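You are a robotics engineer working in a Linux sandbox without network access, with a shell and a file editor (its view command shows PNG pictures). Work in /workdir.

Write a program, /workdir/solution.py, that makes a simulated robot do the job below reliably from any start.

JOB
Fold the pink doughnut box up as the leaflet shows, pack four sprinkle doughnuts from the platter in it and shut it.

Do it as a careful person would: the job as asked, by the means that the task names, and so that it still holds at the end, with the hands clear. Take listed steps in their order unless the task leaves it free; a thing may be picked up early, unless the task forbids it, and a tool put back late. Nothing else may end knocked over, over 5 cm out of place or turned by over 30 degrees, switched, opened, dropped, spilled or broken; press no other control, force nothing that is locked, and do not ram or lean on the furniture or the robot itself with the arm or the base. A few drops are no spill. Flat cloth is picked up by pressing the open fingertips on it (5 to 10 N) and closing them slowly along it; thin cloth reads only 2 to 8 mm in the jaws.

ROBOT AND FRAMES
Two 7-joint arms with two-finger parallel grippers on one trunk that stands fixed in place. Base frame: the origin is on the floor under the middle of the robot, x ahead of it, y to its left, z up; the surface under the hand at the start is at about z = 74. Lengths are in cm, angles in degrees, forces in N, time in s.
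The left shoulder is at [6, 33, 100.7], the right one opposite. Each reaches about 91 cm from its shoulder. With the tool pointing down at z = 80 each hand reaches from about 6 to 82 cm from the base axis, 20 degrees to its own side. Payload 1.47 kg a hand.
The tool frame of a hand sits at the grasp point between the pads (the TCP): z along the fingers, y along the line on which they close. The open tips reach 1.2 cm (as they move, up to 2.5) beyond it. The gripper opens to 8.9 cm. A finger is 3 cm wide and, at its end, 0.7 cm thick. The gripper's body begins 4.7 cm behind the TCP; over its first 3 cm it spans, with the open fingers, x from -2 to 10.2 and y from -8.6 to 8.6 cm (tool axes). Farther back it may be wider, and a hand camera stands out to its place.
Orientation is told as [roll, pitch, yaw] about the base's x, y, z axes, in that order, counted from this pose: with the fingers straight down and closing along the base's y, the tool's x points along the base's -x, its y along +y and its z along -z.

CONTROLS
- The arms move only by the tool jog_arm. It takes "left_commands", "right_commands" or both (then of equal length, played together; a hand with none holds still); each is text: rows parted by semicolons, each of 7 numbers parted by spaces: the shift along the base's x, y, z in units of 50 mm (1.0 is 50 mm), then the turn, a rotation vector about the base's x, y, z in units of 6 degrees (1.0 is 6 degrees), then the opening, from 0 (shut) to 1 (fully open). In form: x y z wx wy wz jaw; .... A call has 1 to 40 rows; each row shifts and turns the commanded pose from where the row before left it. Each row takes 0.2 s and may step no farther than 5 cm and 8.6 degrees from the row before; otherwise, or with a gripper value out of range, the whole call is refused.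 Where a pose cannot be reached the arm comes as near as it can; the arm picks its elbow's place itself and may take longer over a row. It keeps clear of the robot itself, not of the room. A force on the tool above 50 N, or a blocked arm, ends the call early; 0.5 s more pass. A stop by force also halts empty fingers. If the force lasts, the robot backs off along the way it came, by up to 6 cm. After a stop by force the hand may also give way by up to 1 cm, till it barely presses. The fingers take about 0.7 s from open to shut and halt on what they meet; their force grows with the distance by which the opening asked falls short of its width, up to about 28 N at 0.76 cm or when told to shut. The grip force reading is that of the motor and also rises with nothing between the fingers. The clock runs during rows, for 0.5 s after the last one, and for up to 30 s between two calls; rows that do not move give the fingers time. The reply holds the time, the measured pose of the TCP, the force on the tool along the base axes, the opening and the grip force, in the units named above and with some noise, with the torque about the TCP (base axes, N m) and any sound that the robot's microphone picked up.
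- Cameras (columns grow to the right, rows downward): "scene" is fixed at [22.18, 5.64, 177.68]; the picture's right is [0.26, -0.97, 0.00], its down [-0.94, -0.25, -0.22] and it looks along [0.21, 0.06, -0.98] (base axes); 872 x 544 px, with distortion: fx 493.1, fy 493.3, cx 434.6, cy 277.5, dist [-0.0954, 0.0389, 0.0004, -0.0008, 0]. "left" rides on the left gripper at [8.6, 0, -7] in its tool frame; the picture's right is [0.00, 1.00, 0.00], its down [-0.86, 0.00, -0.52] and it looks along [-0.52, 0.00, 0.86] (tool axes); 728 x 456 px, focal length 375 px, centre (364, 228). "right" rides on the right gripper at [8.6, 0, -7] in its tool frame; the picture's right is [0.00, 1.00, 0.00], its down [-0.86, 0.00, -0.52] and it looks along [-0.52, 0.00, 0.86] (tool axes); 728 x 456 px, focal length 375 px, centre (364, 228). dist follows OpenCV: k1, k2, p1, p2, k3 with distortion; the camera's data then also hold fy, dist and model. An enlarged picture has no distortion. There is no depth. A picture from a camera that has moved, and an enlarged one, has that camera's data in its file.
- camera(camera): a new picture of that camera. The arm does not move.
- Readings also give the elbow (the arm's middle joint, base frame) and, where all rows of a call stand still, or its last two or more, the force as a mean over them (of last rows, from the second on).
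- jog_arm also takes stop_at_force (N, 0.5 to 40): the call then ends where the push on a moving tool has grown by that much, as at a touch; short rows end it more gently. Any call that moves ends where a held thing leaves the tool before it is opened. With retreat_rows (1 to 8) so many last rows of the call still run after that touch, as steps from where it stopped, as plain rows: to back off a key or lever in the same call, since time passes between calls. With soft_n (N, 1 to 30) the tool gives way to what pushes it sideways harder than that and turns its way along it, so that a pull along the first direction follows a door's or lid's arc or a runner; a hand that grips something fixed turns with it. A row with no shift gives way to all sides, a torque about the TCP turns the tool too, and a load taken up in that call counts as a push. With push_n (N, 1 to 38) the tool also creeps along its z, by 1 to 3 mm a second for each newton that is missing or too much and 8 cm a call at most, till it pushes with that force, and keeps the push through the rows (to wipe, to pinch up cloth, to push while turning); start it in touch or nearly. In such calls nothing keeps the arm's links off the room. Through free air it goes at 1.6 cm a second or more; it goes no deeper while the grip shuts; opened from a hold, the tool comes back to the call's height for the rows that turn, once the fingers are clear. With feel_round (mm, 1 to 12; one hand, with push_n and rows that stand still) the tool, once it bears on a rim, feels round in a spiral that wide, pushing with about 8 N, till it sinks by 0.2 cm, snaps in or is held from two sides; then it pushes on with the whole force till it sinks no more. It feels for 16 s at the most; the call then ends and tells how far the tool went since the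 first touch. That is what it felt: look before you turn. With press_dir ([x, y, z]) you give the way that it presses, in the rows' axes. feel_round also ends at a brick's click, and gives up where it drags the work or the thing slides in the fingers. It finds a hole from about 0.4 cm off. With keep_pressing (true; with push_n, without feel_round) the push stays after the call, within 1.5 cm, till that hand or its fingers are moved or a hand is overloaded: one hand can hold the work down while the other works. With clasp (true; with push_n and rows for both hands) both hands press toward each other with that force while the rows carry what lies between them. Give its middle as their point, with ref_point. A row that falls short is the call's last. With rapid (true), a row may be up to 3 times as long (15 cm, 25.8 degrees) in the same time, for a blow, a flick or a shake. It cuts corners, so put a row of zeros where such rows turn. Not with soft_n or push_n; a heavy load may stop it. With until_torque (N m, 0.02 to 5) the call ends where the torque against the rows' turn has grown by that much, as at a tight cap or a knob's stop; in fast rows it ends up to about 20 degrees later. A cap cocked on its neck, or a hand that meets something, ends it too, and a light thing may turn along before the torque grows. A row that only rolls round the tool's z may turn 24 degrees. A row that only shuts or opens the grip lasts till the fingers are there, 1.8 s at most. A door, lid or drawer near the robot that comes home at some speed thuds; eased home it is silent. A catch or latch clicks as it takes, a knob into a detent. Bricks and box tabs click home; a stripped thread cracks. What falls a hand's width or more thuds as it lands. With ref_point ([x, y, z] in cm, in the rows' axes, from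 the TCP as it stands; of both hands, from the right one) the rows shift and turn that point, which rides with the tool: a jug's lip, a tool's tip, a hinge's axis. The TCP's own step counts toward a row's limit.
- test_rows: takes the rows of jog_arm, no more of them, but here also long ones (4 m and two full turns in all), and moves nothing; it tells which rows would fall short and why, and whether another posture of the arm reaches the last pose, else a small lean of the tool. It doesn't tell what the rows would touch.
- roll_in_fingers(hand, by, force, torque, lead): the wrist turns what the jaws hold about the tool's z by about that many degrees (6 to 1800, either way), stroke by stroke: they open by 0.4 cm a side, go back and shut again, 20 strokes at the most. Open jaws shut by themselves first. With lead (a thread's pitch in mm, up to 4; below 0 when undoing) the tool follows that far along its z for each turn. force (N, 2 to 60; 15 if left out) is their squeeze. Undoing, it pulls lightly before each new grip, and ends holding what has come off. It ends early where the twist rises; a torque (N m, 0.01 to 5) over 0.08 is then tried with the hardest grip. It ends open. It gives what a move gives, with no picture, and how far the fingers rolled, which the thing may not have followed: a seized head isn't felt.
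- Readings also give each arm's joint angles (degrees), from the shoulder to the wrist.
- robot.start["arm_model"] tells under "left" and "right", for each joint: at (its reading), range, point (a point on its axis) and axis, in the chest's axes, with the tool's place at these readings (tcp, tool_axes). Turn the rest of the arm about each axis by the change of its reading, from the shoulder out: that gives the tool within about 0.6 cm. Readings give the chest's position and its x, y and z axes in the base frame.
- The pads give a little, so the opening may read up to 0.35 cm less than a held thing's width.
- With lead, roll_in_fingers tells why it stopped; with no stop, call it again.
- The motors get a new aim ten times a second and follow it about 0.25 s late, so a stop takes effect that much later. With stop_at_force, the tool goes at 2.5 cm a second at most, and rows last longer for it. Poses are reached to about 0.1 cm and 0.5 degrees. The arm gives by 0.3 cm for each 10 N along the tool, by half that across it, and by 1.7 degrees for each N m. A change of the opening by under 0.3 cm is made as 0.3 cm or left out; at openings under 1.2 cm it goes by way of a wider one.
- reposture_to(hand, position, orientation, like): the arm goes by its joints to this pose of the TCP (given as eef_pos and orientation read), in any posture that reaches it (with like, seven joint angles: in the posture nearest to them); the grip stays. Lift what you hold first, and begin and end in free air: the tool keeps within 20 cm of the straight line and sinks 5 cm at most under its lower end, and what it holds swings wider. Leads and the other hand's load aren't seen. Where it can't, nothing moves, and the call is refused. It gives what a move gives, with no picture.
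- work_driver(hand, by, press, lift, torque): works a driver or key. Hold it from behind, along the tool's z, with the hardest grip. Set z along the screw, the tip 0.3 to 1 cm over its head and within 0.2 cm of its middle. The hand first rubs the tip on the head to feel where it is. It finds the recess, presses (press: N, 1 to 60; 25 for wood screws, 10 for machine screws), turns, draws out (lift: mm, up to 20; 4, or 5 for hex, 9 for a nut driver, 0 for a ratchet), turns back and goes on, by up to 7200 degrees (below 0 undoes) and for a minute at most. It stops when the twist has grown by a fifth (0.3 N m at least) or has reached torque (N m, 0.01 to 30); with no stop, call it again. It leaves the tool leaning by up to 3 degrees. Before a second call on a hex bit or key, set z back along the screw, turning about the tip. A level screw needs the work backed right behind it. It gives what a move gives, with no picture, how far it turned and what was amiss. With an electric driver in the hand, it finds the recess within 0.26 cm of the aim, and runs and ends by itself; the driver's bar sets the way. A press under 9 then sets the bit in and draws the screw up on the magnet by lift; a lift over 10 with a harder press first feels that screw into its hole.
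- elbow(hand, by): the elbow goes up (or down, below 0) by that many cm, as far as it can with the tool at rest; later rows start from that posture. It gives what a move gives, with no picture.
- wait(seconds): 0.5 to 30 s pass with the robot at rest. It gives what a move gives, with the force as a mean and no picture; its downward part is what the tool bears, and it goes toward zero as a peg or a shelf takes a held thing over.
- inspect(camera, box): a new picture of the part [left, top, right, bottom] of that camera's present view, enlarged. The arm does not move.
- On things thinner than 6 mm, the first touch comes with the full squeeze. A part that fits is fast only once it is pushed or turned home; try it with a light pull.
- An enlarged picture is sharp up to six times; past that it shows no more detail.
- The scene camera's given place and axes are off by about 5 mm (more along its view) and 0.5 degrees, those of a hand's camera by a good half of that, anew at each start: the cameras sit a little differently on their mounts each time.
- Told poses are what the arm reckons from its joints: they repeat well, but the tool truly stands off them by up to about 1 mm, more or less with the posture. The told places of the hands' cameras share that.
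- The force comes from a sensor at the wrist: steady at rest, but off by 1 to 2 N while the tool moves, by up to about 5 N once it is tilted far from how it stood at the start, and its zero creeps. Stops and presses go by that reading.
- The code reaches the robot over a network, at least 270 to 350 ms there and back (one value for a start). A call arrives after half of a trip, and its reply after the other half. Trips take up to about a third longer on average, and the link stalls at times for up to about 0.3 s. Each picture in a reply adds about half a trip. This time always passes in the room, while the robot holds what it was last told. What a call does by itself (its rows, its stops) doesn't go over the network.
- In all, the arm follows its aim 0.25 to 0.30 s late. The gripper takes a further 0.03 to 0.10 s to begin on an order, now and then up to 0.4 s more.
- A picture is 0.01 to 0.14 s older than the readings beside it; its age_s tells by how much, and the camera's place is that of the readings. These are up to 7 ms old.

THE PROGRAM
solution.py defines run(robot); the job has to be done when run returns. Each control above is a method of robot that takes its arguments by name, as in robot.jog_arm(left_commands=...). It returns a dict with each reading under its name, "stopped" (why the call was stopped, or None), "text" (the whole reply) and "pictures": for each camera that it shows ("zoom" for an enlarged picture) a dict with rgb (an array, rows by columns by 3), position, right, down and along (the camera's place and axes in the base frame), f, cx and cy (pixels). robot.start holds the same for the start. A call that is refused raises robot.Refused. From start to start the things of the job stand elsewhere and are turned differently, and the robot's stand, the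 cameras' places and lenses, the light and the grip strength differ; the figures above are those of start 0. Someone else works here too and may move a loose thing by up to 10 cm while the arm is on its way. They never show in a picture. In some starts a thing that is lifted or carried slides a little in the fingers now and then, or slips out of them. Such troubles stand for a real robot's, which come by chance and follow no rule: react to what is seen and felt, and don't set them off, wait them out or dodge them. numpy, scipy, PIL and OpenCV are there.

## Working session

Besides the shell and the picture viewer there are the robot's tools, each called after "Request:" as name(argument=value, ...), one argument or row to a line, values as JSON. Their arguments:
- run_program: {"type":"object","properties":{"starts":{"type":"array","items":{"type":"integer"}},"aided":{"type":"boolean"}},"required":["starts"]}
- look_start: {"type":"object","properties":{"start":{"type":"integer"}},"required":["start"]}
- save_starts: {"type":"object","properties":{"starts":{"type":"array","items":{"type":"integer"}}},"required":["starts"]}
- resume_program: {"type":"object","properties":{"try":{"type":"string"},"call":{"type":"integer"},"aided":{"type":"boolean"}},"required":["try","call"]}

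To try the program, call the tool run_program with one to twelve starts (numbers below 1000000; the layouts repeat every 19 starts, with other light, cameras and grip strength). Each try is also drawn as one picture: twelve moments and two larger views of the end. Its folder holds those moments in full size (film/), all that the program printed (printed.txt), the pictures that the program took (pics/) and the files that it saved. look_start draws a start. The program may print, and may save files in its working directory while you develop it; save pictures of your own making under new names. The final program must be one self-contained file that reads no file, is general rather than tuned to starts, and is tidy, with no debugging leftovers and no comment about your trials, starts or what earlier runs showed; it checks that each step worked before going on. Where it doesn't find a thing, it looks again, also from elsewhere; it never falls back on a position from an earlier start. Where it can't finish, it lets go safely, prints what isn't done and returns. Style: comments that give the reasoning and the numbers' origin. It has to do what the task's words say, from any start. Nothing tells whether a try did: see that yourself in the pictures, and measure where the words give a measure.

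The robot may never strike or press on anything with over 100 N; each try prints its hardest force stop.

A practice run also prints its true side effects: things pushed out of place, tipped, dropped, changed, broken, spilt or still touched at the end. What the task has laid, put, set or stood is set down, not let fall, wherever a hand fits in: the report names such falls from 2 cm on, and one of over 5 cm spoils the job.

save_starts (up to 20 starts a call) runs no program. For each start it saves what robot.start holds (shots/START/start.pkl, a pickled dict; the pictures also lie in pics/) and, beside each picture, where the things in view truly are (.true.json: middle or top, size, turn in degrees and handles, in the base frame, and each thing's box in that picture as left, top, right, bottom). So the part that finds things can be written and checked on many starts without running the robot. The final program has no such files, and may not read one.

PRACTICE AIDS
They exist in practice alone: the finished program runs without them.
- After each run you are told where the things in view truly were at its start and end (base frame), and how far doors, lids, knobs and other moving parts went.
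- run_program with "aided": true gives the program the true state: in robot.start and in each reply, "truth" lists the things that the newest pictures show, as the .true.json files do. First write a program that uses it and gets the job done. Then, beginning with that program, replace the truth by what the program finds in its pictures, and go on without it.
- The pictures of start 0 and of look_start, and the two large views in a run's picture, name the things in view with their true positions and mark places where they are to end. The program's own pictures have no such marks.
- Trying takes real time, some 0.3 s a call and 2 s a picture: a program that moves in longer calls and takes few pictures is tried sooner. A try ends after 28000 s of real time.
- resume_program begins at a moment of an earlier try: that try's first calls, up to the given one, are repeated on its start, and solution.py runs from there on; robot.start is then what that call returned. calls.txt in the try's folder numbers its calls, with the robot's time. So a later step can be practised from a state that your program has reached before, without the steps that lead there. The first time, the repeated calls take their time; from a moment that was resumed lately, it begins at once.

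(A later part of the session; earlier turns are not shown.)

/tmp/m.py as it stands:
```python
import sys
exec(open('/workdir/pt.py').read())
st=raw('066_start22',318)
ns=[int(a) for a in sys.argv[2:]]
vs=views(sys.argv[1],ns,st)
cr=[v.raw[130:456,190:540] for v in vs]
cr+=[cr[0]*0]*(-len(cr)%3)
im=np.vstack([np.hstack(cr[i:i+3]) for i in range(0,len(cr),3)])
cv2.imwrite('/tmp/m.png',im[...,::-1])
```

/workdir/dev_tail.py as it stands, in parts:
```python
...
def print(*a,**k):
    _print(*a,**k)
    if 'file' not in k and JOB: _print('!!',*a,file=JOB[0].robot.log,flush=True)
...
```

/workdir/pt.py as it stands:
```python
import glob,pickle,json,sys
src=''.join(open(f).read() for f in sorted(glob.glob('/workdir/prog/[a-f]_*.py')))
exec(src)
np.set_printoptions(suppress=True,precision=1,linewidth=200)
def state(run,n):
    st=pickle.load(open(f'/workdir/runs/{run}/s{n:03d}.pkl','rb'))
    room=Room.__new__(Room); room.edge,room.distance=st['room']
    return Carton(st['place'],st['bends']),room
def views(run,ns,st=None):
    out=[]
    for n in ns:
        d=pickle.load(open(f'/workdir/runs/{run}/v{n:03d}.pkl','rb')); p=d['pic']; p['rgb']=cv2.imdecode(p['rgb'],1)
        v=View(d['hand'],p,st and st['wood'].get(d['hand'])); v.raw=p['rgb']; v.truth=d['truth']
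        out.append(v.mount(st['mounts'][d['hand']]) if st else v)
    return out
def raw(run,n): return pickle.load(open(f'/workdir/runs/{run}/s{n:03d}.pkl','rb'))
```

```bash
cd /workdir && python3 - <<'P'
import glob,re
n=0
for f in sorted(glob.glob('runs/078_*/log.txt')):
    for l in open(f):
        if l.startswith('=='):
            n+=1
            bad=[(a,b,c) for a,b,c in re.findall(r'([A-Za-z]+) (-?\d+)/(-?\d+)',l) if abs(int(b)-int(c))>5 and not(a=='BW' and c=='0')]
            if bad and not re.search(r'LID \d\d/9',l): print(f[5:16],l.strip()[:150])
print(n)
P
grep -E '^(==|!!)' runs/078_start4/log.txt | sed -n '/tilt_lid/,/SHOVE pack/p' | cut -c1-120; sed -n '/^46[3-9] /,/^== 4[89]/p' runs/078_start2/log.txt | head -0; python3 /tmp/m.py 078_start9 325 329 331 333 2>&1 | tail -2; grep -E '^32[3-9] ' runs/078_start9/log.txt | cut -c1-100
```

```text
078_start0/ == 370 look [38.6 14.9 -7.3] err[-0.  -0.  -0.3] BW 15/-0 LID -1/0 TU 66/66 ag0.96
078_start0/ == 384 look [38.6 14.8 -7.3] err[ 0.1 -0.1 -0.3] BW 36/14 LID -2/13 TU 67/66 ag0.95
078_start1/ == 323 look [45.5 10.4 -0.9] err[0.  0.  0.1] BW 16/-0 LID -2/2 TU 68/66 ag0.94
078_start1/ == 355 look [42.5 14.6 -2.7] err[-0.1  0.   0.3] BW 32/12 LID -1/12 TU 68/66 ag0.95
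078_start13 == 362 look [45.4 17.5 -0.5] err[ 0.3 -0.   0.5] BW 14/-0 LID -1/-1 TU 65/65 ag0.91
078_start13 == 418 look [47.  12.6 -0.7] err[ 0.2 -0.1  0.3] BW 35/12 LID -1/-0 TU 66/65 ag0.93
078_start2/ == 331 look [39.  12.8  5.9] err[-0.   0.1 -0.1] BW 15/-0 LID -1/1 TU 65/65 ag0.91
078_start2/ == 345 look [38.9 12.8  6. ] err[-0.1  0.1 -0. ] BW 35/14 LID 0/1 TU 66/65 ag0.90
078_start4/ == 146 survey [56.7 21.9 -4.2] err[-0.1  0.1 -0.2] FS 72/72 FBE 87/87 FFE 87/87 NS 80/80 NBE 87/87 NFE 6/86 edge40.5 dn4
078_start4/ == 441 look [52.  11.  -6.4] err[0.1 0.  0.6] BW 16/-1 LID -2/-0 TU 67/67 ag0.93
078_start4/ == 456 look [51.8 10.9 -6.4] err[-0.   0.1 -0.4] BW 34/15 LID -2/10 TU 125/67 ag0.95
078_start5/ == 378 look [44.9 16.9 -1.7] err[ 0.1 -0.1  0.3] BW 15/-0 LID -1/1 TU 69/67 ag0.96
078_start5/ == 410 look [41.5 17.8 -3. ] err[ 0.  -0.1  0. ] BW 36/12 LID -1/1 TU 69/67 ag0.96
078_start7/ == 280 look [42.5 14.3 -5.1] err[ 0.1 -0.1 -0.1] BW 15/-0 LID -2/-0 TU 67/66 ag0.92
078_start7/ == 294 look [42.5 14.3 -5.1] err[ 0.1 -0.1 -0.1] BW 36/14 LID -2/0 TU 68/66 ag0.94
078_start9/ == 305 look [48.  13.4 -5.1] err[-0.  -0.  -0.1] BW 15/-0 LID -1/1 TU 67/66 ag0.94
078_start9/ == 319 look [47.8 13.2 -5.4] err[-0.1 -0.1  0.6] BW 35/14 LID -1/1 TU 68/66 ag0.93
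253
!! SHOVE tilt_lid 378 [ 1.6  5.8 -7.7] {'FW': 89, 'WT': 90, 'IW': 90, 'TU': 67, 'FS': 89, 'FBE': 87, 'FFE': 90, 'FWi': 9
!! the back wall: the box is not where it was; looking again
== 405 survey [ 54.3  15.4 -11.5] err[0.  0.1 0.5] BW -1/-0 LID 1/-0 TU 67/67 edge40.5 dn4
== 421 survey [52.1 11.3 -6.3] err[ 0.   0.1 -0.3]  edge40.5 dn4
== 424 look [52.1 11.3 -6.4] err[-0.   0.1 -0.4] BW 1/-0 LID -2/-0 TU 68/67 ag0.93
== 441 look [52.  11.  -6.4] err[0.1 0.  0.6] BW 16/-1 LID -2/-0 TU 67/67 ag0.93
== 456 look [51.8 10.9 -6.4] err[-0.   0.1 -0.4] BW 34/15 LID -2/10 TU 125/67 ag0.95
== 460 look [51.8 10.9 -6.5] err[ 0.   0.1 -0.5]  ag0.93
== 480 look [51.8 10.9 -6.4] err[ 0.   0.1 -0.4]  ag0.95
== 500 look [51.8 10.8 -6.4] err[ 0.   0.  -0.4]  ag0.97
== 520 look [51.8 10.9 -6.4] err[ 0.   0.1 -0.4]  ag0.96
!! SHOVE pack 520 [ 2.4  2.9 -8.7] {'FW': 89, 'WT': 90, 'IW': 90, 'BW': 34, 'TU': 125, 'FS': 89, 'FBE': 87, 'FFE': 90, '
  File "<string>", line 12, in views
FileNotFoundError: [Errno 2] No such file or directory: '/workdir/runs/078_start9/v329.pkl'
323 view<views_from<look  
324 travel<raise_cameras<views_from r[ 9.6 -39.2 19.4] F[-0 1 -0] w0.0 BW34 
325 view<views_from<loose_doughnuts  
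326 pick<pack<run r[ 7.6 -24.3  7.1] F[ 0 0 -1] w5.8  
327 view<pick<pack  
328 pick<pack<run r[ 7.8 -24.9  7.1] F[-0 0 -0] w5.8  
329 lower<pick<pack r[ 7.8 -24.8  3.6] F[-0 1 -0] w5.8  
```

View /tmp/m.png

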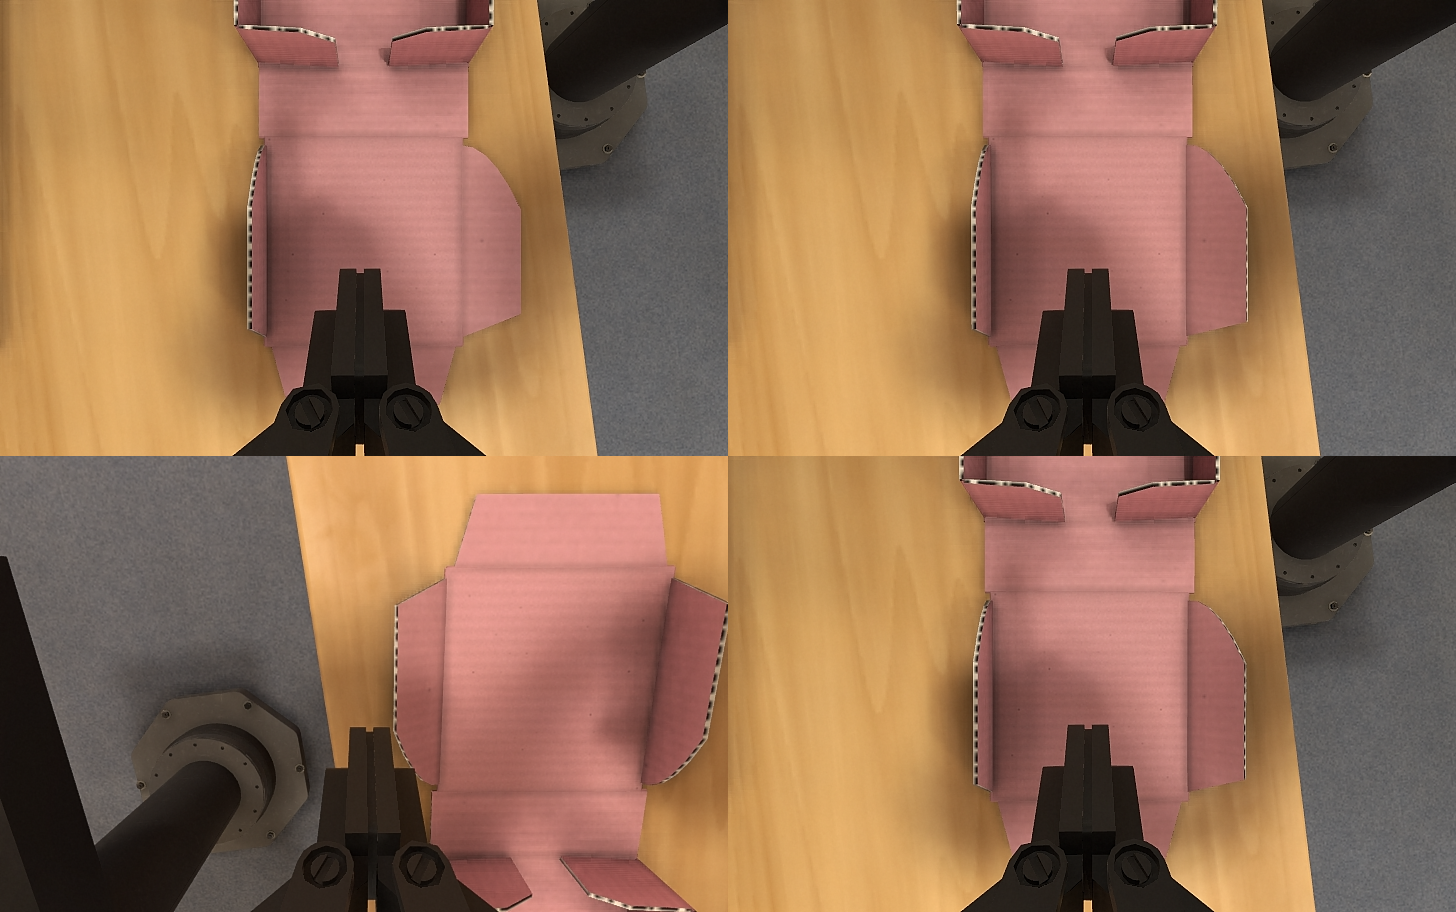

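```bash
cd /workdir && wc -l prog/*.py && cat mk2.sh && cat mk3.sh && cat prog/f_job.py
```

```text
   47 prog/a_head.py
  202 prog/b_arms.py
  124 prog/c_model.py
  312 prog/d_vision.py
  125 prog/e_plan.py
  749 prog/f_job.py
 1559 total
#!/bin/bash
# mk2.sh            -> final solution.py
# mk2.sh dev        -> with logging
# mk2.sh RUN CALL step step.. -> resume from a look/survey state
cd /workdir
cat prog/[a-f]_*.py > solution.py
[ -z "$1" ] && exit
if [ "$1" = dev ]; then echo -e "\nCALL0=0;RESUME=None" >> solution.py
else r=$1; c=$2; shift 2; python3 - "$r" "$c" "$@" >> solution.py <<'P'
import sys; r,c,*st=sys.argv[1:]
print("\nCALL0=%d;RESUME='/workdir/runs/%s/s%03d.pkl';STEPS=%r"%(int(c),r,int(c),st))
P
fi
cat dev_tail.py >> solution.py
#!/bin/bash
# mk3.sh RUN:CALL:step+step ...  -> one build for several resumes (picked by the clock)
cd /workdir; cat prog/[a-f]_*.py > solution.py
python3 - "$@" >> solution.py <<'P'
import sys
T=[]
for a in sys.argv[1:]:
    r,c,st=a.split(':',2); t=float([l for l in open(f'runs/{r}/calls.txt') if l.split()[0]==c][0].split()[1])
    T.append((t,int(c),'/workdir/runs/%s/s%03d.pkl'%(r,int(c)),st.split('+')))
print('\nCALL0=0;RESUME=None;TABLE_R=%r'%T)
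P
cat dev_tail.py >> solution.py; grep TABLE_R= solution.py


# ------------------------------------------------------------------------------------ the job

# Pairs of places for the cameras that show the whole work area in spite of the fingers.
SURVEY = [{"left": (46, 54, 119), "right": (46, 0, 119)}, {"left": (46, 30, 119), "right": (46, -28, 119)}]
CREASE_MOMENT = 22                     # N cm that bend a crease of this card
GRIP_HEIGHT = 0.65                     # of the tips over a doughnut's foot: below its widest, off the platter's slope
CARRY_HEIGHT = 7.2                     # of the tips: the doughnut then clears the walls by 1 cm
ROUND_DOUGHNUT = 5.8                   # leaves 0.5 cm on each side of it
ON_DOUGHNUT = 3.9                      # squeezes it with 1.5 N, far from the 7 N that dent it


class Bench:
    """The two arms, what they know of the box, and the moves that all steps have in common."""

    def __init__(self, robot):
        self.robot, self.arms = robot, Arms(robot)
        self.mounts = {hand: np.zeros(6) for hand in HANDS}
        self.wood = {}
        self.headroom = {hand: BODY_CLEAR for hand in HANDS}
        self.carton = self.room = None
        self.stage = TRAY_STAGE
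        self.mishaps = []                  # how else the box may stand, should the present step go wrong
        self.doughnuts = []

    def aim(self, point, axes, on_tool=TIP, **more):
        """The pose that puts this point of the tool at this point of the box's frame."""
        axes = self.carton.axes @ axes
        return Aim(self.carton.to_base(point) - axes @ on_tool, axes, **more)

    def force(self, hand):
        return self.arms.force(hand) @ self.carton.axes

    def give(self, hand, on_tool):
        return self.carton.axes.T @ self.arms.give(hand, on_tool) @ self.carton.axes

    def eased(self, post, spots=None, most=EASE):
        """The post, leant as far as it takes to reach its spot, or all of these, from above."""
        tips = self.carton.to_base([(*spot, z) for spot in spots or [post.spot] for z in (0, BODY_CLEAR)])
        return post._replace(axes=self.carton.axes.T @ eased(post.hand, tips, self.carton.axes @ post.axes, most))

    def view(self, hand):
        view = View(hand, self.robot.camera(camera=hand)["pictures"][hand], self.wood.get(hand))
        self.wood[hand] = view.wood
        return view.mount(self.mounts[hand])

    def raise_cameras(self, eyes, yaw=0):
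        """Put the cameras at these places, looking straight down, the fingers outward."""
        ways = {}
        for hand, eye in eyes.items():
            axes = tool(yaw + (90 if hand == "left" else -90)) @ rot("y", CAMERA_TILT)
            ways[hand] = [Aim(eye - axes @ CAMERA, axes, 0)]
        self.arms.travel(ways)

    def views_from(self, eyes, yaw=0):
        self.raise_cameras(eyes, yaw)
        return [self.view(hand) for hand in eyes]

    def part(self):
        """Lift the hands clear of the box and draw each back to its own end, where it can turn."""
        self.arms.rise(self.headroom)
        if self.carton:
            ways = {}
            for hand, sign, limit in (("left", 1, 22), ("right", -1, 8)):
                back = limit - sign * self.carton.to_box(self.arms.point(hand))[1]
                if back > 1 and abs(self.carton.place[2]) < 20:
                    ways[hand] = [Aim(self.arms.aim[hand][0] + sign * back * self.carton.axes[:, 1])]
            if ways:
                self.arms.travel(ways)

    def guesses(self):
        return [self.carton.bent(bends) for bends in ({}, *self.mishaps)]

    def survey(self, loose=()):
        """Find the box, the doughnuts and the free table afresh, wherever they are."""
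        self.part()
        for nearer in (0, 6, 3):
            views = [view for eyes in SURVEY for view in
                     self.views_from({hand: np.subtract(eye, (nearer, 0, 0)) for hand, eye in eyes.items()})]
            if self.carton and any(self.carton.bends.values()):
                yaws = self.carton.place[2] + np.arange(-40, 41, 4)
                carton = likeliest(views, [locate(views, guess.bends, yaws, loose) for guess in self.guesses()])
            else:
                carton = fit_mounts(views, locate(views, {}, range(-180, 180, 4), loose))[0]
            if agreement(views, carton, within=4) > 0.55:
                self.carton, self.room, self.doughnuts = carton, Room(views, carton), find_doughnuts(views)
                return
        raise Snag("the box is not to be seen")

    def look(self, loose=()):
        """Measure the box from above its lid and its tray; returns the two views.  A true fit finds
        nine edges in ten, one that is off by a panel's width fewer than half."""
        self.part()
        for _ in range(3):
            eyes = {hand: self.carton.to_base((0, v, max(28, self.headroom[hand] + 12)))
                    for hand, v in (("left", 20), ("right", -4))}
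            views = self.views_from(eyes, self.carton.place[2])
            carton = likeliest(views, [measure(views, guess, loose) for guess in self.guesses()])
            if agreement(views, carton) > 0.55:
                self.carton = carton
                return views
            self.survey(loose)
            self.make_room()
        raise Snag("the box does not look as it should")

    def make_sure(self, slack=1.0):
        """Someone may have moved the box since it was measured.  Calibrated cameras agree to 0.2 cm."""
        views = [self.view(hand) for hand in HANDS]
        seen = fit_carton(views, self.carton)
        shift = np.linalg.norm((seen.place - self.carton.place) * (1, 1, 0.25))
        if shift > 0.7 * slack or agreement(views, seen, within=4 * slack) < 0.45:
            raise Snag("the box is not where it was")

    def approach(self, *posts):
        """From the look: turn the hands while they are apart, then bring them over their posts."""
        apart, over = {}, {}
        for hand, (u, v), axes in posts:
            height = self.headroom[hand]
            apart[hand] = [self.aim((min(u, 0), max(v, 22) if hand == "left" else min(v, -8), height + 2), axes)]
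            over[hand] = [self.aim((u, v, height), axes)]
        for ways in (apart, over):
            self.arms.travel(ways)
            self.arms.keep_elbow_out()
        self.make_sure()

    def hover(self, post, height=CARD):
        return self.aim((*post.spot, height + 0.9), post.axes, lowest_corner(post.axes))

    def hold(self, post, force, pull=(0, 0), height=CARD):
        """From the hover, press the fingertip on the card.  The aim lies beyond it by what the arm
        gives; about four fifths of the force arrive, the rest goes into the finger's own play."""
        corner, point = lowest_corner(post.axes), np.array([*post.spot, height])
        before, beyond = self.force(post.hand), self.give(post.hand, corner) @ (*pull, -force)
        beyond *= min(1, 3.4 / np.linalg.norm(beyond))     # 4 cm behind its aim, an arm counts as blocked
        way = [self.aim(point, post.axes, corner), self.aim(point + beyond, post.axes, corner)]
        self.arms.move({post.hand: way + PAUSE * 2}, step=0.6)
        if (self.force(post.hand) - before)[2] < 0.3 * force:
            raise Snag("the holding finger does not bear on the box")

    def take_hold(self, post, force, height=CARD):
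        self.arms.lower({post.hand: self.hover(post, height)})
        self.hold(post, force, height=height)

    def make_room(self):
        """Slide the box to where the hands have room and reach for the stage."""
        for _ in range(6):
            goal = best_place(self.carton, self.room, self.stage)
            now, there = awkwardness([self.carton.place, goal], self.carton, self.room, self.stage)
            near = np.linalg.norm((goal - self.carton.place) * (1, 1, 0.3)) < 1.2
            if abs(self.carton.place[2]) < 10 and (near or now < there + 0.8):
                return
            # The fingers creep on the card by a tenth of a shift, and by more of a turn.
            lag = (goal - self.carton.place) * (0.1, 0.1, 0.15) + (0, 0, np.clip(goal[2] - self.carton.place[2], -2, 2))
            try:
                self.slide(slide_path(self.carton, self.room, goal + lag))
            except Snag as snag:
                print(f"sliding the box: {snag}; looking again")
            self.survey()
        if abs(self.carton.place[2]) > 15:
            raise Snag("the box does not follow the fingers")

    def slide(self, path):
        """Rubber grips card (0.57) a little better than card grips wood (0.4), so two fingertips take
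        the box along; to turn it as well they must be far apart."""
        posts = [post for hand in HANDS for post in slide_posts(hand, self.carton, self.room, path)[:1]]
        if not posts:
            raise Snag("the box is out of reach")
        self.arms.travel({hand: [self.aim((*spot, BODY_CLEAR), axes)] for hand, spot, axes in posts})
        self.arms.keep_elbow_out()
        self.make_sure(slack=2.5)          # the first slide comes before the cameras are calibrated
        self.arms.lower({post.hand: self.hover(post) for post in posts})
        for post in posts:
            self.hold(post, 12)
        ways = {}
        for hand, spot, _ in posts:        # one row for each place, so that the hands keep their distance
            track = placed([self.carton.place, *path], [spot])[:, 0]
            ways[hand] = [Aim(self.arms.aim[hand][0] + point - track[0]) for point in track] + PAUSE * 2
        self.carton = self.carton.moved(path[-1])
        self.arms.move(ways, step=4.9)

    def expect(self, bends):
        self.carton = self.carton.bent(bends)

    def until(self, shortfall, act, watch, what, tries=5, slack=5):
        """Act and look till nothing is lacking; shortfall() tells how many degrees still are."""
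        snags = 0
        for _ in range(tries):
            if shortfall() <= 0:
                return
            try:
                act()
            except Snag as snag:
                print(f"{what}: {snag}; looking again")
                snags += 1
                if snags > 1:              # something may have been put in the way, or the box out of reach
                    self.survey(watch)
                    self.make_room()
            self.look(watch)
        if shortfall() > slack:
            raise Snag(what + " does not stay as it should")


class Stroke:
    """A shut finger that lifts a flat flap by its edge and carries it round its crease."""

    def __init__(self, bench, flap):
        self.bench, self.arms, self.lean_back = bench, bench.arms, flap.lean_back
        self.hand, self.axes = flap.worker.hand, flap.worker.axes
        self.crease = np.array([*flap.crease, CARD / 2])
        span = np.array([*flap.worker.spot, CARD / 2]) - self.crease
        self.length = np.linalg.norm(span)
        self.outward = span / self.length
        # The lowest corner of the pad that faces the flap.
        self.corner = np.array([lowest_corner(self.axes)[0], -PAD * np.sign(self.outward @ self.axes[:, 1]), TIP[2]])
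        self.start = (self.crease + (self.length + 0.8) * self.outward) * (1, 1, 0)
        self.level, self.give, self.idle = 0, np.zeros((3, 3)), np.zeros(3)

    def at(self, angle, radius, push=0, bend=0):
        """The finger under the flap at this angle and this far from the crease, pushing toward the
        crease and bending with so many N."""
        c, s = cos_sin(angle)
        along, normal = c * self.outward + s * UP, c * UP - s * self.outward
        point = self.crease + radius * along - CARD / 2 * normal + self.level * max(c, 0) * UP
        axes = rot(np.cross(self.outward, UP), -self.lean_back * ramp(angle, 100, 150)) @ self.axes
        return self.bench.aim(point + self.give @ (bend * normal - push * along), axes, self.corner)

    def move(self, way, step=3.0):
        self.arms.move({self.hand: way}, step)

    def push(self):
        return (self.bench.force(self.hand) - self.idle) @ self.outward

    def above_start(self, height):
        return self.bench.aim(self.start + height * UP, self.axes, self.corner)

    def take_stock(self):
        """The force reading and the arm's give in this posture, with the finger free."""
        self.idle, self.give = self.bench.force(self.hand), self.bench.give(self.hand, self.corner)

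    def touch_down(self):
        """Feel for the table beside the edge: the finger must get lower than the card's 3 mm."""
        self.take_stock()
        if not self.arms.touch(self.hand, self.above_start(-0.5), 2):
            raise Snag("no table beside the flap")
        self.level = self.arms.point(self.hand, self.corner)[2] - TABLE

    def press_edge(self, push):
        """Slide in along the table, bearing on it lest the finger ride up onto the card."""
        self.move([self.at(0, radius, bend=-2.5) for radius in (self.length + 0.6, self.length - 0.1)]
                  + [self.at(0, self.length, push, -2)] + PAUSE * 3, step=0.25)
        return self.push() > 0.25 * push

    def feel_edge(self, push):
        """Count the stroke from where the edge is felt."""
        for _ in range(3):
            if self.press_edge(push):
                felt = self.bench.carton.to_box(self.arms.point(self.hand, self.corner))
                self.crease += ((felt - self.crease) @ self.outward - self.length) * self.outward
                return
            self.crease -= 0.2 * self.outward
        raise Snag("the flap's edge is not to be felt")

    def lift(self, push):
        """Friction alone lifts the edge, and only in steps of 3 mm.  A first small lift leaves the
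        edge just off the table, so that the finger gets a better hold for the second."""
        def lift_by(heights, push):
            angles = np.degrees(np.divide(heights, self.length))
            self.move([self.at(a, self.length, push, min(CREASE_MOMENT, 1.2 * a) / self.length) for a in angles]
< truncated lines 304-524 >
...ng", top=171, least=88)
        self.fold_flap("tuck", top=124, least=52)

    def on_lid(self, wall, lid, radius, lean, press=0):
        """The left fingertip's front corner on the lid's outer face, this far from its crease, with the
        back wall and the lid at these angles."""
        def way(angle):
            return np.array([0, *cos_sin(angle)])
        point = (0, WALL_V, CARD / 2) + WALL * way(wall) + radius * way(wall + lid) - CARD / 2 * way(wall + lid + 90)
        point -= press * self.give("left", TIP)[:, 2]
        return self.aim(point, tool(270, 0, lean), TIP - (1.5, 0, 0), opening=0)

    def under_lid(self, wall, lid):
        """As the lid comes over, the finger stands up and moves toward the crease, out of the other's way.
        A lid that was bent before would fold before the wall rose, so it is pushed by the crease."""
        if self.carton.bends["lid"] > 30:
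            return self.on_lid(wall, lid, radius=2.5, lean=np.interp(wall + lid, (145, 160), (35, 20)))
        return self.on_lid(wall, lid, radius=np.interp(lid, (15, 30, 40, 50), (13.4, 12, 10, 7)),
                           lean=np.interp(wall + lid, (35, 95, 120, 140), (35, 15, 15, 10)))

    def tilt_lid(self):
        """The lid lies too flat to get under: pinch the tuck and swing it about the back wall's crease."""
        lean = rot("x", self.carton.bends["tuck"] - 90)

        def at(angle, opening, above=0):
            swing = rot("x", angle)
            point = (0, WALL_V, CARD / 2) + swing @ ((0, TUCK_V - WALL_V, 0) + (1.8 + above) * lean[:, 2])
            return self.aim(point, swing @ lean @ tool(180), opening=opening)
        first = self.carton.bends["back wall"] + 0.75 * self.carton.bends["lid"]
        self.approach(Post("left", (0, 32), lean @ tool(180)), WALL_HOLDER)
        self.take_hold(WALL_HOLDER, 15, WALL_HEIGHT)
        self.arms.move({"left": [at(first, 3, 7)] + PAUSE})
        self.arms.lower({"left": at(first, 3)})
        self.arms.move({"left": [at(first, 0)] + PAUSE * 3})
        try:
            self.expect({"back wall": 14, "lid": 3})
            self.arms.move({"left": [at(a, 0) for a in (*np.arange(first, 60, 4), 60, *range(60, 21, -4))]})
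        finally:
            self.arms.move({"left": [Aim(opening=3)] + PAUSE * 2})
        self.arms.move({"left": [at(22, 3, 6)]})

    def stand_lid(self):
        """The left finger slips under the lid and stands the back wall up; returns the way it took."""
        wall = max(self.carton.bends["back wall"] - 9, 6.8)    # any lower, the finger would meet the table
        lid = self.carton.bends["lid"] - 3
        way = [self.under_lid(a, max(lid, 5 * ramp(a, 80, 90))) for a in np.linspace(wall, 90, 8)]
        beside = way[0]._replace(position=way[0].position + 8 * self.carton.axes[:, 1])
        spot = self.carton.to_box(beside.position + beside.axes @ TIP)[:2]
        self.approach(Post("left", spot, self.carton.axes.T @ beside.axes), WALL_HOLDER)
        self.take_hold(WALL_HOLDER, 15, WALL_HEIGHT)
        self.arms.lower({"left": beside})
        self.arms.move({"left": way + [self.under_lid(90, max(lid, 15))] + PAUSE}, step=1.5)
        return [beside] + way

    def fold_back(self):
        """The ears keep the back wall from being overbent: stood up, it sinks back to 34 degrees."""
        def stand():
            way = self.stand_lid()
            self.expect({"back wall": 34, "lid": 4})
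            self.arms.move({"left": way[::-1]}, step=1.5)
        watch = ["back wall", "lid", "tuck"]
        self.headroom["left"] = LID_CLEAR
        self.until(lambda: 9 - self.carton.bends["back wall"], self.tilt_lid, watch, "the back wall", slack=2)
        self.until(lambda: 25 - self.carton.bends["back wall"], stand, watch, "the back wall")

    def pack(self):
        """One doughnut at a time.  Each round counts them anew, so a lost one is simply fetched again."""
        liking = -70
        for _ in range(14):
            seen = find_doughnuts(self.look())
            inside = [spot for spot in seen if np.abs(self.carton.to_box((*spot, 0))[:2]).max() < SIDE_U]
            places = self.carton.to_base([(*spot, 0) for spot, _ in SLOTS])[:, :2]
            free = [i for i, place in enumerate(places) if all(np.linalg.norm(place - spot) > 1.1 for spot in inside)]
            if not free:
                return
            strays = [spot for spot in inside if np.linalg.norm(places - spot, axis=1).min() > 1.1]
            try:
                if strays:
                    spot, others = strays[0], inside
                else:
                    others = self.loose_doughnuts()
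                    spot = min(others, key=lambda spot: np.linalg.norm(spot - self.carton.place[:2]))
                rest = [other for other in inside if other is not spot]
                slot = max(free, key=lambda i: min([5.5] + [np.linalg.norm(places[i] - other) for other in rest]))
                self.carry(self.pick(spot, others, liking), *SLOTS[slot])
            except Snag as snag:
                print(f"packing: {snag}; looking again")
                liking = -((50 - liking) % 150)        # try it from another side
        raise Snag("not all four doughnuts are in the box")

    def loose_doughnuts(self):
        """The doughnuts outside the box: looked for where they were last seen, else everywhere."""
        def outside(spots):
            return [spot for spot in spots if np.abs(self.carton.to_box((*spot, 0))[:2]).max() > SIDE_U]
        if outside(self.doughnuts):
            x, y = np.mean(outside(self.doughnuts), 0)
            self.doughnuts = find_doughnuts(self.views_from({"right": np.array([x, y - 7, TABLE + 32])}))
        if not outside(self.doughnuts):
            self.survey()
            self.look()
        if not outside(self.doughnuts):
            raise Snag("no doughnut is to be seen")
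        return outside(self.doughnuts)

    def pick(self, spot, others, liking):
        """Take the doughnut; returns the pose in which it was taken."""
        def over(height, opening):
            return Aim(np.r_[spot, TABLE + height] - axes @ tip_at(opening), axes, opening)
        for _ in range(4):                 # look once more from just above: it may have been moved
            neighbours = [other for other in others if np.linalg.norm(other - spot) > 3]
            axes = tool(grasp_yaw(spot, neighbours, self.carton, liking))
            self.arms.move({"right": [over(12, ROUND_DOUGHNUT), over(CARRY_HEIGHT, ROUND_DOUGHNUT)] + PAUSE * 2})
            view, aimed = self.view("right"), spot
            others = find_doughnuts([view])
            if not others:
                raise Snag("the doughnut is gone")
            spot = min(others, key=lambda spot: np.linalg.norm(spot - aimed))
            if np.linalg.norm(spot - aimed) < 1:
                break
        else:
            raise Snag("the doughnut does not stay in place")
        height = ground_under(view, spot) + GRIP_HEIGHT
        self.arms.move({"right": [over(CARRY_HEIGHT, ROUND_DOUGHNUT)]})
        self.arms.lower({"right": over(3.6, ROUND_DOUGHNUT)})
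        if self.arms.touch("right", over(height, ROUND_DOUGHNUT), 2):
            height = self.arms.point("right", tip_at(ROUND_DOUGHNUT))[2] - TABLE + 0.3
        # The arm strays by a mm on its way down, and a finger that meets the dough alone can hook it.
        for seen in find_doughnuts([self.view("right")]):
            if np.linalg.norm(seen - spot) < 0.6:
                spot = spot + (seen - self.arms.point("right")[:2]) @ axes[:2, 1] * axes[:2, 1]
        self.arms.move({"right": [over(height, ROUND_DOUGHNUT)] + PAUSE * 2
                        + [over(height, w) for w in (5.2, 4.6, ON_DOUGHNUT)] + PAUSE * 3})
        icing = np.r_[spot + 0.4 * axes[:2, 0], TABLE + height + 1.4]      # on the camera's side, out of the shadow
        tipped = shows_sprinkles(view, icing) and not shows_sprinkles(self.view("right"), icing)
        if tipped or self.arms.reply["right_gripper_width"] > ON_DOUGHNUT + 0.25:
            self.let_go()
            self.shake_off()
            raise Snag("the doughnut does not lie flat between the fingers")
        return over(height, ON_DOUGHNUT)

    def carry(self, taken, slot, yaw):
        """Carry the doughnut low over the wall and set it down in its place; or back where it was."""
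        tip = tip_at(ON_DOUGHNUT)
        lifted = taken._replace(position=np.r_[taken.position[:2], TABLE + CARRY_HEIGHT + tip[2]])
        goal = self.aim((*slot, CARD + GRIP_HEIGHT - 0.25), tool(yaw), tip)
        try:
            try:
                self.arms.move({"right": [lifted._replace(step=1), self.aim((*slot, CARRY_HEIGHT), tool(yaw), tip)]
                                + PAUSE * 2}, step=1.5)
                self.make_sure()
            except Slip:
                raise
            except Snag:
                self.arms.move({"right": [lifted]}, step=1.5)
                goal = taken
            self.arms.touch("right", goal, 3)
        finally:                           # the fingers shut for the next look, and must be empty then
            self.let_go()

    def let_go(self):
        position, axes = self.arms.aim["right"]
        opened = Aim(position + axes @ (tip_at(ON_DOUGHNUT) - tip_at(ROUND_DOUGHNUT)), axes, ROUND_DOUGHNUT)
        self.arms.move({"right": [opened] + PAUSE * 4 + [Aim(opened.position + 3 * UP, step=0.7)]})

    def shake_off(self):
        """Soft dough can hook a finger and fold it in, which shows in the opening.  Opened wide, low
        over the platter, the finger springs back and sheds it."""
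        for _ in range(4):
            if abs(self.arms.reply["right_gripper_width"] - ROUND_DOUGHNUT) < 0.15:
                return
            self.arms.move({"right": [Aim(opening=FULL_OPENING)] + PAUSE * 8
                            + [Aim(opening=ROUND_DOUGHNUT)] + PAUSE * 4})

    def shut(self):
        """Shut is when the lid, let go, lies level on the tray: only the tuck inside it holds it there.
        Few of its edges show then, and the fit reads a gap of up to 3 degrees where there is none."""
        def gap():
            return 180 - self.carton.bends["back wall"] - self.carton.bends["lid"]

        def act():
            if gap() > 25:
                self.lower_lid()
                self.tuck_in()
            elif gap() > 10:               # the tuck's edge has caught on the front wall's top
                self.approach(Post("left", (0, 8), tool(270, 0, 20)), TUCK_PUSHER)
                self.arms.move({"left": [self.on_lid(90, 50, 2.5, 20)], "right": [self.pushing((0, -13, 9))]})
                self.tuck_in()
            else:
                self.press_lid()
        self.mishaps = [{"back wall": wall, "lid": lid, "tuck": 62} for wall, lid in ((20, 45), (50, 48), (85, 50))]
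        self.until(lambda: gap() - 3, act, ["back wall", "lid", "tuck"], "the lid", tries=6, slack=2)

    def pushing(self, point):
        """The right fingertip's upper edge at this point."""
        return self.aim(point, TUCK_PUSHER.axes, TIP - (0, PAD, 0))

    def lower_lid(self):
        """The left finger lowers the lid till the tuck hangs just above the front wall."""
        self.stand_lid()
        self.arms.move({"left": [self.under_lid(90, a) for a in (30, 40, 46) if a > self.carton.bends["lid"] - 3]
                        + PAUSE}, step=1.5)
        self.arms.move({"right": [self.pushing((0, -7.3, 7)), self.pushing((0, -13, 9))]})
        self.arms.move({"left": [self.under_lid(90, a) for a in (51, 56, 62, 67, 71)] + PAUSE * 2}, step=1)
        # With nothing to hold it, the box has crept toward the right hand by up to 1 cm.
        self.expect({"back wall": 90, "lid": 68})
        self.carton = fit_carton([self.view(hand) for hand in HANDS], self.carton, ["lid", "tuck"])

    def tuck_in(self):
        """The right finger pushes the tuck in behind the front wall while the left one shuts the lid."""
        def on_tuck(angle):
            """With the lid at 70 degrees: 3.7 cm down the tuck's outer face."""
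            R, t = Carton((0, 0, 0), {"back wall": 90, "lid": 70, "tuck": angle}).frames()["tuck"]
            return self.pushing(R @ (0, TUCK_V + 3.7, 0) + t - TABLE * UP)

        def flat(lid, press, inward=0.6):
            """The tip's 3 cm lie flat on the lid and on the back wall's top, so the hand's lean sets the
            lid's angle.  Pressing, and drawn inward, it keeps the push on the tuck from tipping the box."""
            aim = self.on_lid(90, lid, 2.5, 90 - lid, press)
            return aim._replace(position=aim.position - inward * self.carton.axes[:, 1])
        self.arms.move({"left": [flat(70, 0, 0), flat(70, 14, 0), flat(70, 17)] + PAUSE}, step=0.5)
        self.arms.move({"right": [on_tuck(angle) for angle in (20, 45, 60, 75, 88, 100, 110)] + PAUSE}, step=0.7)
        # The finger stays on the tuck till that is 2 cm deep, and yields as the lid's edge comes forward.
        stops = ((73, -6.4), (76, -6.6), (79, -6.95), (82, -7.25), (84, -7.4))
        self.arms.move({"left": [aim for lid, _ in stops for aim in (flat(lid, 20), *PAUSE)],
                        "right": [aim for _, v in stops for aim in (self.pushing((0, v, 6.7)), *PAUSE)]})
        self.arms.move({"right": [self.pushing((0, -13, 7.5))]})
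        # Two degrees past level, since the back wall springs out by as much when it is let go.
        self.expect({"back wall": 88, "lid": 92, "tuck": 87})
        self.arms.move({"left": [flat(lid, 20) for lid in (86, 89, 92)] + PAUSE * 3})

    def press_lid(self):
        """Press the lid's front down till it is level; 3 N do that, 10 N tell that something jams."""
        post = Post("right", (0, -5), tool(-180))
        self.approach(post)
        self.arms.move({"right": [self.aim((*post.spot, 10), post.axes)]})
        self.arms.touch("right", self.aim((*post.spot, WALL_HEIGHT - 0.2), post.axes), 10)
        self.expect({"back wall": 89, "lid": 91})

    def withdraw(self):
        with suppress(Snag):
            self.part()
            self.raise_cameras({hand: np.array(SURVEY[hand == "right"][hand]) for hand in HANDS})


def run(robot):
    job = Job(robot)
    steps = [("finding the blank", job.find_blank),
             ("sliding it within reach", job.make_room),
             ("the sides", job.fold_sides), ("the ears", job.fold_ears), ("the front wall", job.fold_front),
             ("the lid's flaps", job.fold_lid_flaps), ("the back wall", job.fold_back),
             ("packing the doughnuts", job.pack), ("shutting the lid", job.shut)]
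    for done, (_, step) in enumerate(steps):
        try:
            step()
        except Snag as snag:
            print(f"Stopped, as {snag}.  Not done:", ", ".join(what for what, _ in steps[done:]))
            break
    else:
        print("The box is folded, packed and shut.")
    job.withdraw()
```

```bash
cd /workdir && sed -n 300,528p prog/f_job.py
```

```text
class Job(Bench):
    def find_blank(self):
        """Shut the fingers, bring both arms into one known posture and survey the table."""
        homes = {hand: Aim(np.array([42, y, 108.0]), tool(0), 0) for hand, y in (("left", 22), ("right", -24))}
        self.arms.move({hand: [home] for hand, home in homes.items()})
        for hand, home in homes.items():
            self.arms.take_posture(hand, home)
        self.survey()

    def calibrate(self):
        """See the blank from four sides with each camera, to learn how the camera sits on its hand."""
        views = self.views_from({hand: self.carton.to_base((0, v, 28)) for hand, v in (("left", 20), ("right", -4))},
                                self.carton.place[2])
        for hand, other, stops in (("left", "right", ((90, 3), (180, 10), (270, 15))),
                                   ("right", "left", ((-90, 3), (-180, 0), (-265, -7)))):
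            self.raise_cameras({other: np.array(SURVEY[other == "right"][other])})
            for yaw, v in stops:
                post = self.eased(Post(hand, (0, v), tool(yaw)), most=26)
                self.arms.travel({hand: [self.aim((*post.spot, 16), post.axes)]})
                views.append(self.view(hand))
        carton, mounts = fit_mounts(views, fit_carton(views, self.carton))
        if agreement(views, carton) < 0.7:
            raise Snag("the views of the blank do not agree")
        self.carton, self.mounts = carton, mounts

    def begin_flap(self, name, push, hold):
        """Hold the blank and get the finger under the flap; returns the stroke and its angle so far."""
        flap, angle = FLAPS[name], self.carton.bends[name]
        stroke, holder = Stroke(self, flap), self.eased(flap.holder)
        self.approach(flap.worker._replace(spot=stroke.start[:2]), holder)
        if angle > 12:                     # bent before, it stands high enough for the finger
            first = max(6, angle - np.degrees(2.5 / stroke.length))
            self.take_hold(holder, hold)
            self.arms.move({stroke.hand: [stroke.at(first, stroke.length + 1)._replace(step=1)]})
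            stroke.take_stock()
            return stroke, first
        self.arms.lower({holder.hand: self.hover(holder), stroke.hand: stroke.above_start(0.5)})
        stroke.touch_down()                # first, since a stop at a touch slackens the other hand
        self.hold(holder, hold, 3 * stroke.outward[:2])
        stroke.lift(push)
        return stroke, 40

    def fold_flap(self, name, top, least, strokes=1, press=0):
        """Bend the flap to the top angle.  It springs back to 0.6 of that, less 8 degrees, and keeps
        some degrees more with each further stroke; it must keep the least."""
        def act():
            stroke, first = self.begin_flap(name, push=15, hold=32)
            for count in range(strokes):
                stroke.carry(55 if count else first, top, 0 if count else 15, press)
                self.expect({name: least + 4} | {ear: -35 for ear in family(name)[1:]})
                stroke.leave(top)
        self.until(lambda: least - self.carton.bends[name], act, family(name), "the " + name)

    def fold_sides(self):
        """From 135 degrees on the ears meet the flat walls and bend outward, which takes some force;
        at 162 they let the side go no farther."""
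        for _ in range(3):
            try:
                self.calibrate()
                break
            except Snag as snag:
                print(f"calibrating: {snag}; looking again")
                self.survey()
                self.make_room()
        self.look()
        for at in SIDES.values():
            self.fold_flap(at + " side", top=160, least=86, strokes=2, press=22)

    def fold_ears(self):
        """Ears short of a right angle would overhang the walls' creases and block them."""
        for end in EARS:
            names = {su: f"{at} {end} ear" for su, at in SIDES.items()}
            self.until(lambda: 86 - min(self.carton.bends[name] for name in names.values()),
                       lambda: self.sweep_ears(end, {su: name for su, name in names.items()
                                                     if self.carton.bends[name] < 86}),
                       family("far side") + family("near side"), f"the {end} ears")
        self.until(lambda: 88 - min(self.carton.bends[at + " side"] for at in SIDES.values()),
                   self.push_sides, family("far side") + family("near side"), "the sides", tries=2)

    def sweep_ears(self, end, names):
        """The finger goes round the ear's upright crease, 4.2 cm from it, till the ear lies on the side."""
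        sv, worker, holder = EARS[end]
        worker, holder = self.eased(worker, [(-12, worker.spot[1]), (12, worker.spot[1])]), self.eased(holder)
        fingers = FINGERS @ worker.axes.T

        def at(su, angle, height=1.3):
            c, s = cos_sin(angle)
            along, normal = np.array([-su * s, sv * c, 0]), np.array([-su * c, -sv * s, 0])
            behind = CARD / 2 + (fingers @ normal).max()
            return self.aim((su * SIDE_U, sv * EAR_V, height) + 4.2 * along - behind * normal, worker.axes)
        self.approach(worker, holder)
        self.take_hold(holder, 20)
        for su, name in names.items():
            first = min(self.carton.bends[name] - 25, 55)
            self.arms.move({worker.hand: [at(su, first, 9), at(su, first, 7)]})
            self.arms.lower({worker.hand: at(su, first)})
            self.expect({name: 91})
            self.arms.move({worker.hand: [at(su, a) for a in np.linspace(first, 180, 16)] + PAUSE * 2
                            + [at(su, a) for a in range(160, 50, -15)] + [at(su, 55, 9)]})

    def push_sides(self):
        """Bending the ears leans the sides out; pushed 2 degrees past upright they stay upright."""
        _, worker, holder = EARS["front"]
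        worker, holder = self.eased(worker, [(-12, -5), (12, -5)]), self.eased(holder)
        self.approach(worker, holder)
        self.take_hold(holder, 20)
        for su, at in SIDES.items():
            if self.carton.bends[at + " side"] < 88:
                # The bar behind the pad, 1.27 cm from the tool's axis, meets the side's top edge.
                lean = -2.8 * worker.axes[0, 2] / worker.axes[2, 2]
                away, near = ((su * u + lean, -5, 2.5) for u in (11.3, SIDE_U + 1.25))
                self.arms.move({worker.hand: [self.aim(away + 6.5 * UP, worker.axes)]})
                self.arms.lower({worker.hand: self.aim(away, worker.axes)})
                self.expect({at + " side": 90})
                self.arms.move({worker.hand: [self.aim(near, worker.axes, step=0.5)] + PAUSE * 2 + [
                    self.aim(away, worker.axes, step=1), self.aim(away + 6.5 * UP, worker.axes)]})

    def fold_front(self):
        """Front wall up, inner wall over the ears, tabs into their slots; they click as they go home."""
        clicks = self.arms.clicks

        def shortfall():
            return max(86 - self.carton.bends["front wall"], 3 if self.arms.clicks == clicks else 0)

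        def act():
            if self.carton.bends["front wall"] < 86:
                stroke, first = self.begin_flap("front wall", push=10, hold=28)
                stroke.carry(first, 95, push=10)
                self.fold_over()
                self.pinch_wall()
            else:
                self.approach(Post("right", (0, -7.7), tool(-180)))
            self.expect({"front wall": 90, "wall top": 90, "inner wall": 90})
            self.seat_wall()
        self.until(shortfall, act, ["front wall"], "the front wall")

    def fold_over(self):
        """The same finger tips the inner wall over the ears, about the wall's narrow top."""
        axes, way = tool(-180, -10, -15), []
        fingers = FINGERS @ axes.T
        for angle, radius in ((20, 3), (30, 3), (45, 2.5), (60, 2.5), (75, 2.5)):
            c, s = cos_sin(angle)
            along, normal = np.array([0, s, c]), np.array([0, c, -s])
            behind = (fingers[fingers @ along < 5.3 - radius] @ normal).max() - 0.1
            point = (-2, -WALL_V, WALL + CARD / 2) + (WALL_TOP + radius) * along - behind * normal
            way += [self.aim(point, axes, step=1)] + PAUSE
        self.arms.move({"right": way})

    def pinch_wall(self):
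        """The fingers slide down astride the double wall and close on it.  The tabs would jam on the
        floor short of their slots, so the fingers rise a little as they close, and take them along."""
        def astride(outer, opening, height):
            """The outer pad at v = outer, the tips at this height."""
            return self.aim((-1, outer + opening / 2, height), tool(-180), tip_at(opening), opening=opening)
        self.arms.move({"right": [astride(-5, 0, 7), astride(-4.2, 0, 7)]
                        + [astride(-4.2 - w, w, 7) for w in (1.3, 2.1, 3, 3.8, 4.6)] + PAUSE * 2}, step=1)

        def follow(*stops):
            for stop in stops:
                with suppress(Slip):       # card that yields between the pads feels like a loss
                    self.arms.move({"right": [astride(*stop)] + PAUSE * 3}, step=0.7)
        try:
            follow((-8.6, 4.5, 5.5), (-8.4, 4.4, 4), (-8.35, 4.2, 2.5), (-8.35, 3.7, 1.3), (-8.35, 3.2, 0.7))
            self.arms.move({"left": [Aim(*self.arms.pose("left"))]})      # from here on it only rests on the card
            follow((-8.35, 2.7, 0.9), (-8.35, 2.2, 1.2), (-8.35, 1.7, 1.5), (-8.35, 1.3, 1.8), (-8.35, 0.9, 1.9),
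                   (-8.2, 0.5, 1.9), (-8.2, 0.5, 0.9), (-8.35, 1.25, 0.5), (-8.2, 0.6, 0.5))
            width = self.arms.reply["right_gripper_width"]
        finally:                           # half open, the fingers would wedge on the wall and lift the box
            with suppress(Slip):
                self.arms.move({"right": [astride(-8.8, 2, 0.8), *PAUSE * 2, astride(-9.8, 4, 0.8), *PAUSE * 3]})
        self.arms.rise({"right": 8})
        if not 0.7 < width < 1.2:
            raise Snag("the double wall is not 0.9 cm thick")

    def seat_wall(self):
        """3 N on the wall's top click the tabs in, and about 23 N square the top."""
        post = Post("right", (0, -7.7), tool(-180))
        self.arms.move({"right": [self.aim((*post.spot, 8), post.axes, opening=0)] + PAUSE * 4})
        self.arms.lower({post.hand: self.hover(post, 5.5)})
        give, point = self.give("right", TIP), np.array([*post.spot, 5.5])
        self.arms.move({"right": [aim for force in (3, 8, 15, 21, 27) for aim in
                                  (self.aim(point - force * give[:, 2], post.axes), *PAUSE * 2)]}, step=0.5)

    def fold_lid_flaps(self):
        """The tuck is left well short of a right angle: sprung against the front wall, it holds the lid shut."""
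        self.stage = LID_STAGE
        self.survey()
        self.make_room()
        self.look()
        for at in SIDES.values():
            self.fold_flap(at + " wing", top=171, least=88)
        self.fold_flap("tuck", top=124, least=52)

    def on_lid(self, wall, lid, radius, lean, press=0):
        """The left fingertip's front corner on the lid's outer face, this far from its crease, with the
        back wall and the lid at these angles."""
        def way(angle):
            return np.array([0, *cos_sin(angle)])
        point = (0, WALL_V, CARD / 2) + WALL * way(wall) + radius * way(wall + lid) - CARD / 2 * way(wall + lid + 90)
        point -= press * self.give("left", TIP)[:, 2]
        return self.aim(point, tool(270, 0, lean), TIP - (1.5, 0, 0), opening=0)

    def under_lid(self, wall, lid):
        """As the lid comes over, the finger stands up and moves toward the crease, out of the other's way.
        A lid that was bent before would fold before the wall rose, so it is pushed by the crease."""
        if self.carton.bends["lid"] > 30:
            return self.on_lid(wall, lid, radius=2.5, lean=np.interp(wall + lid, (145, 160), (35, 20)))
        return self.on_lid(wall, lid, radius=np.interp(lid, (15, 30, 40, 50), (13.4, 12, 10, 7)),
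                           lean=np.interp(wall + lid, (35, 95, 120, 140), (35, 15, 15, 10)))

    def tilt_lid(self):
        """The lid lies too flat to get under: pinch the tuck and swing it about the back wall's crease."""
        lean = rot("x", self.carton.bends["tuck"] - 90)

        def at(angle, opening, above=0):
            swing = rot("x", angle)
            point = (0, WALL_V, CARD / 2) + swing @ ((0, TUCK_V - WALL_V, 0) + (1.8 + above) * lean[:, 2])
            return self.aim(point, swing @ lean @ tool(180), opening=opening)
        first = self.carton.bends["back wall"] + 0.75 * self.carton.bends["lid"]
        self.approach(Post("left", (0, 32), lean @ tool(180)), WALL_HOLDER)
        self.take_hold(WALL_HOLDER, 15, WALL_HEIGHT)
        self.arms.move({"left": [at(first, 3, 7)] + PAUSE})
        self.arms.lower({"left": at(first, 3)})
        self.arms.move({"left": [at(first, 0)] + PAUSE * 3})
        try:
            self.expect({"back wall": 14, "lid": 3})
            self.arms.move({"left": [at(a, 0) for a in (*np.arange(first, 60, 4), 60, *range(60, 21, -4))]})
        finally:
            self.arms.move({"left": [Aim(opening=3)] + PAUSE * 2})
```

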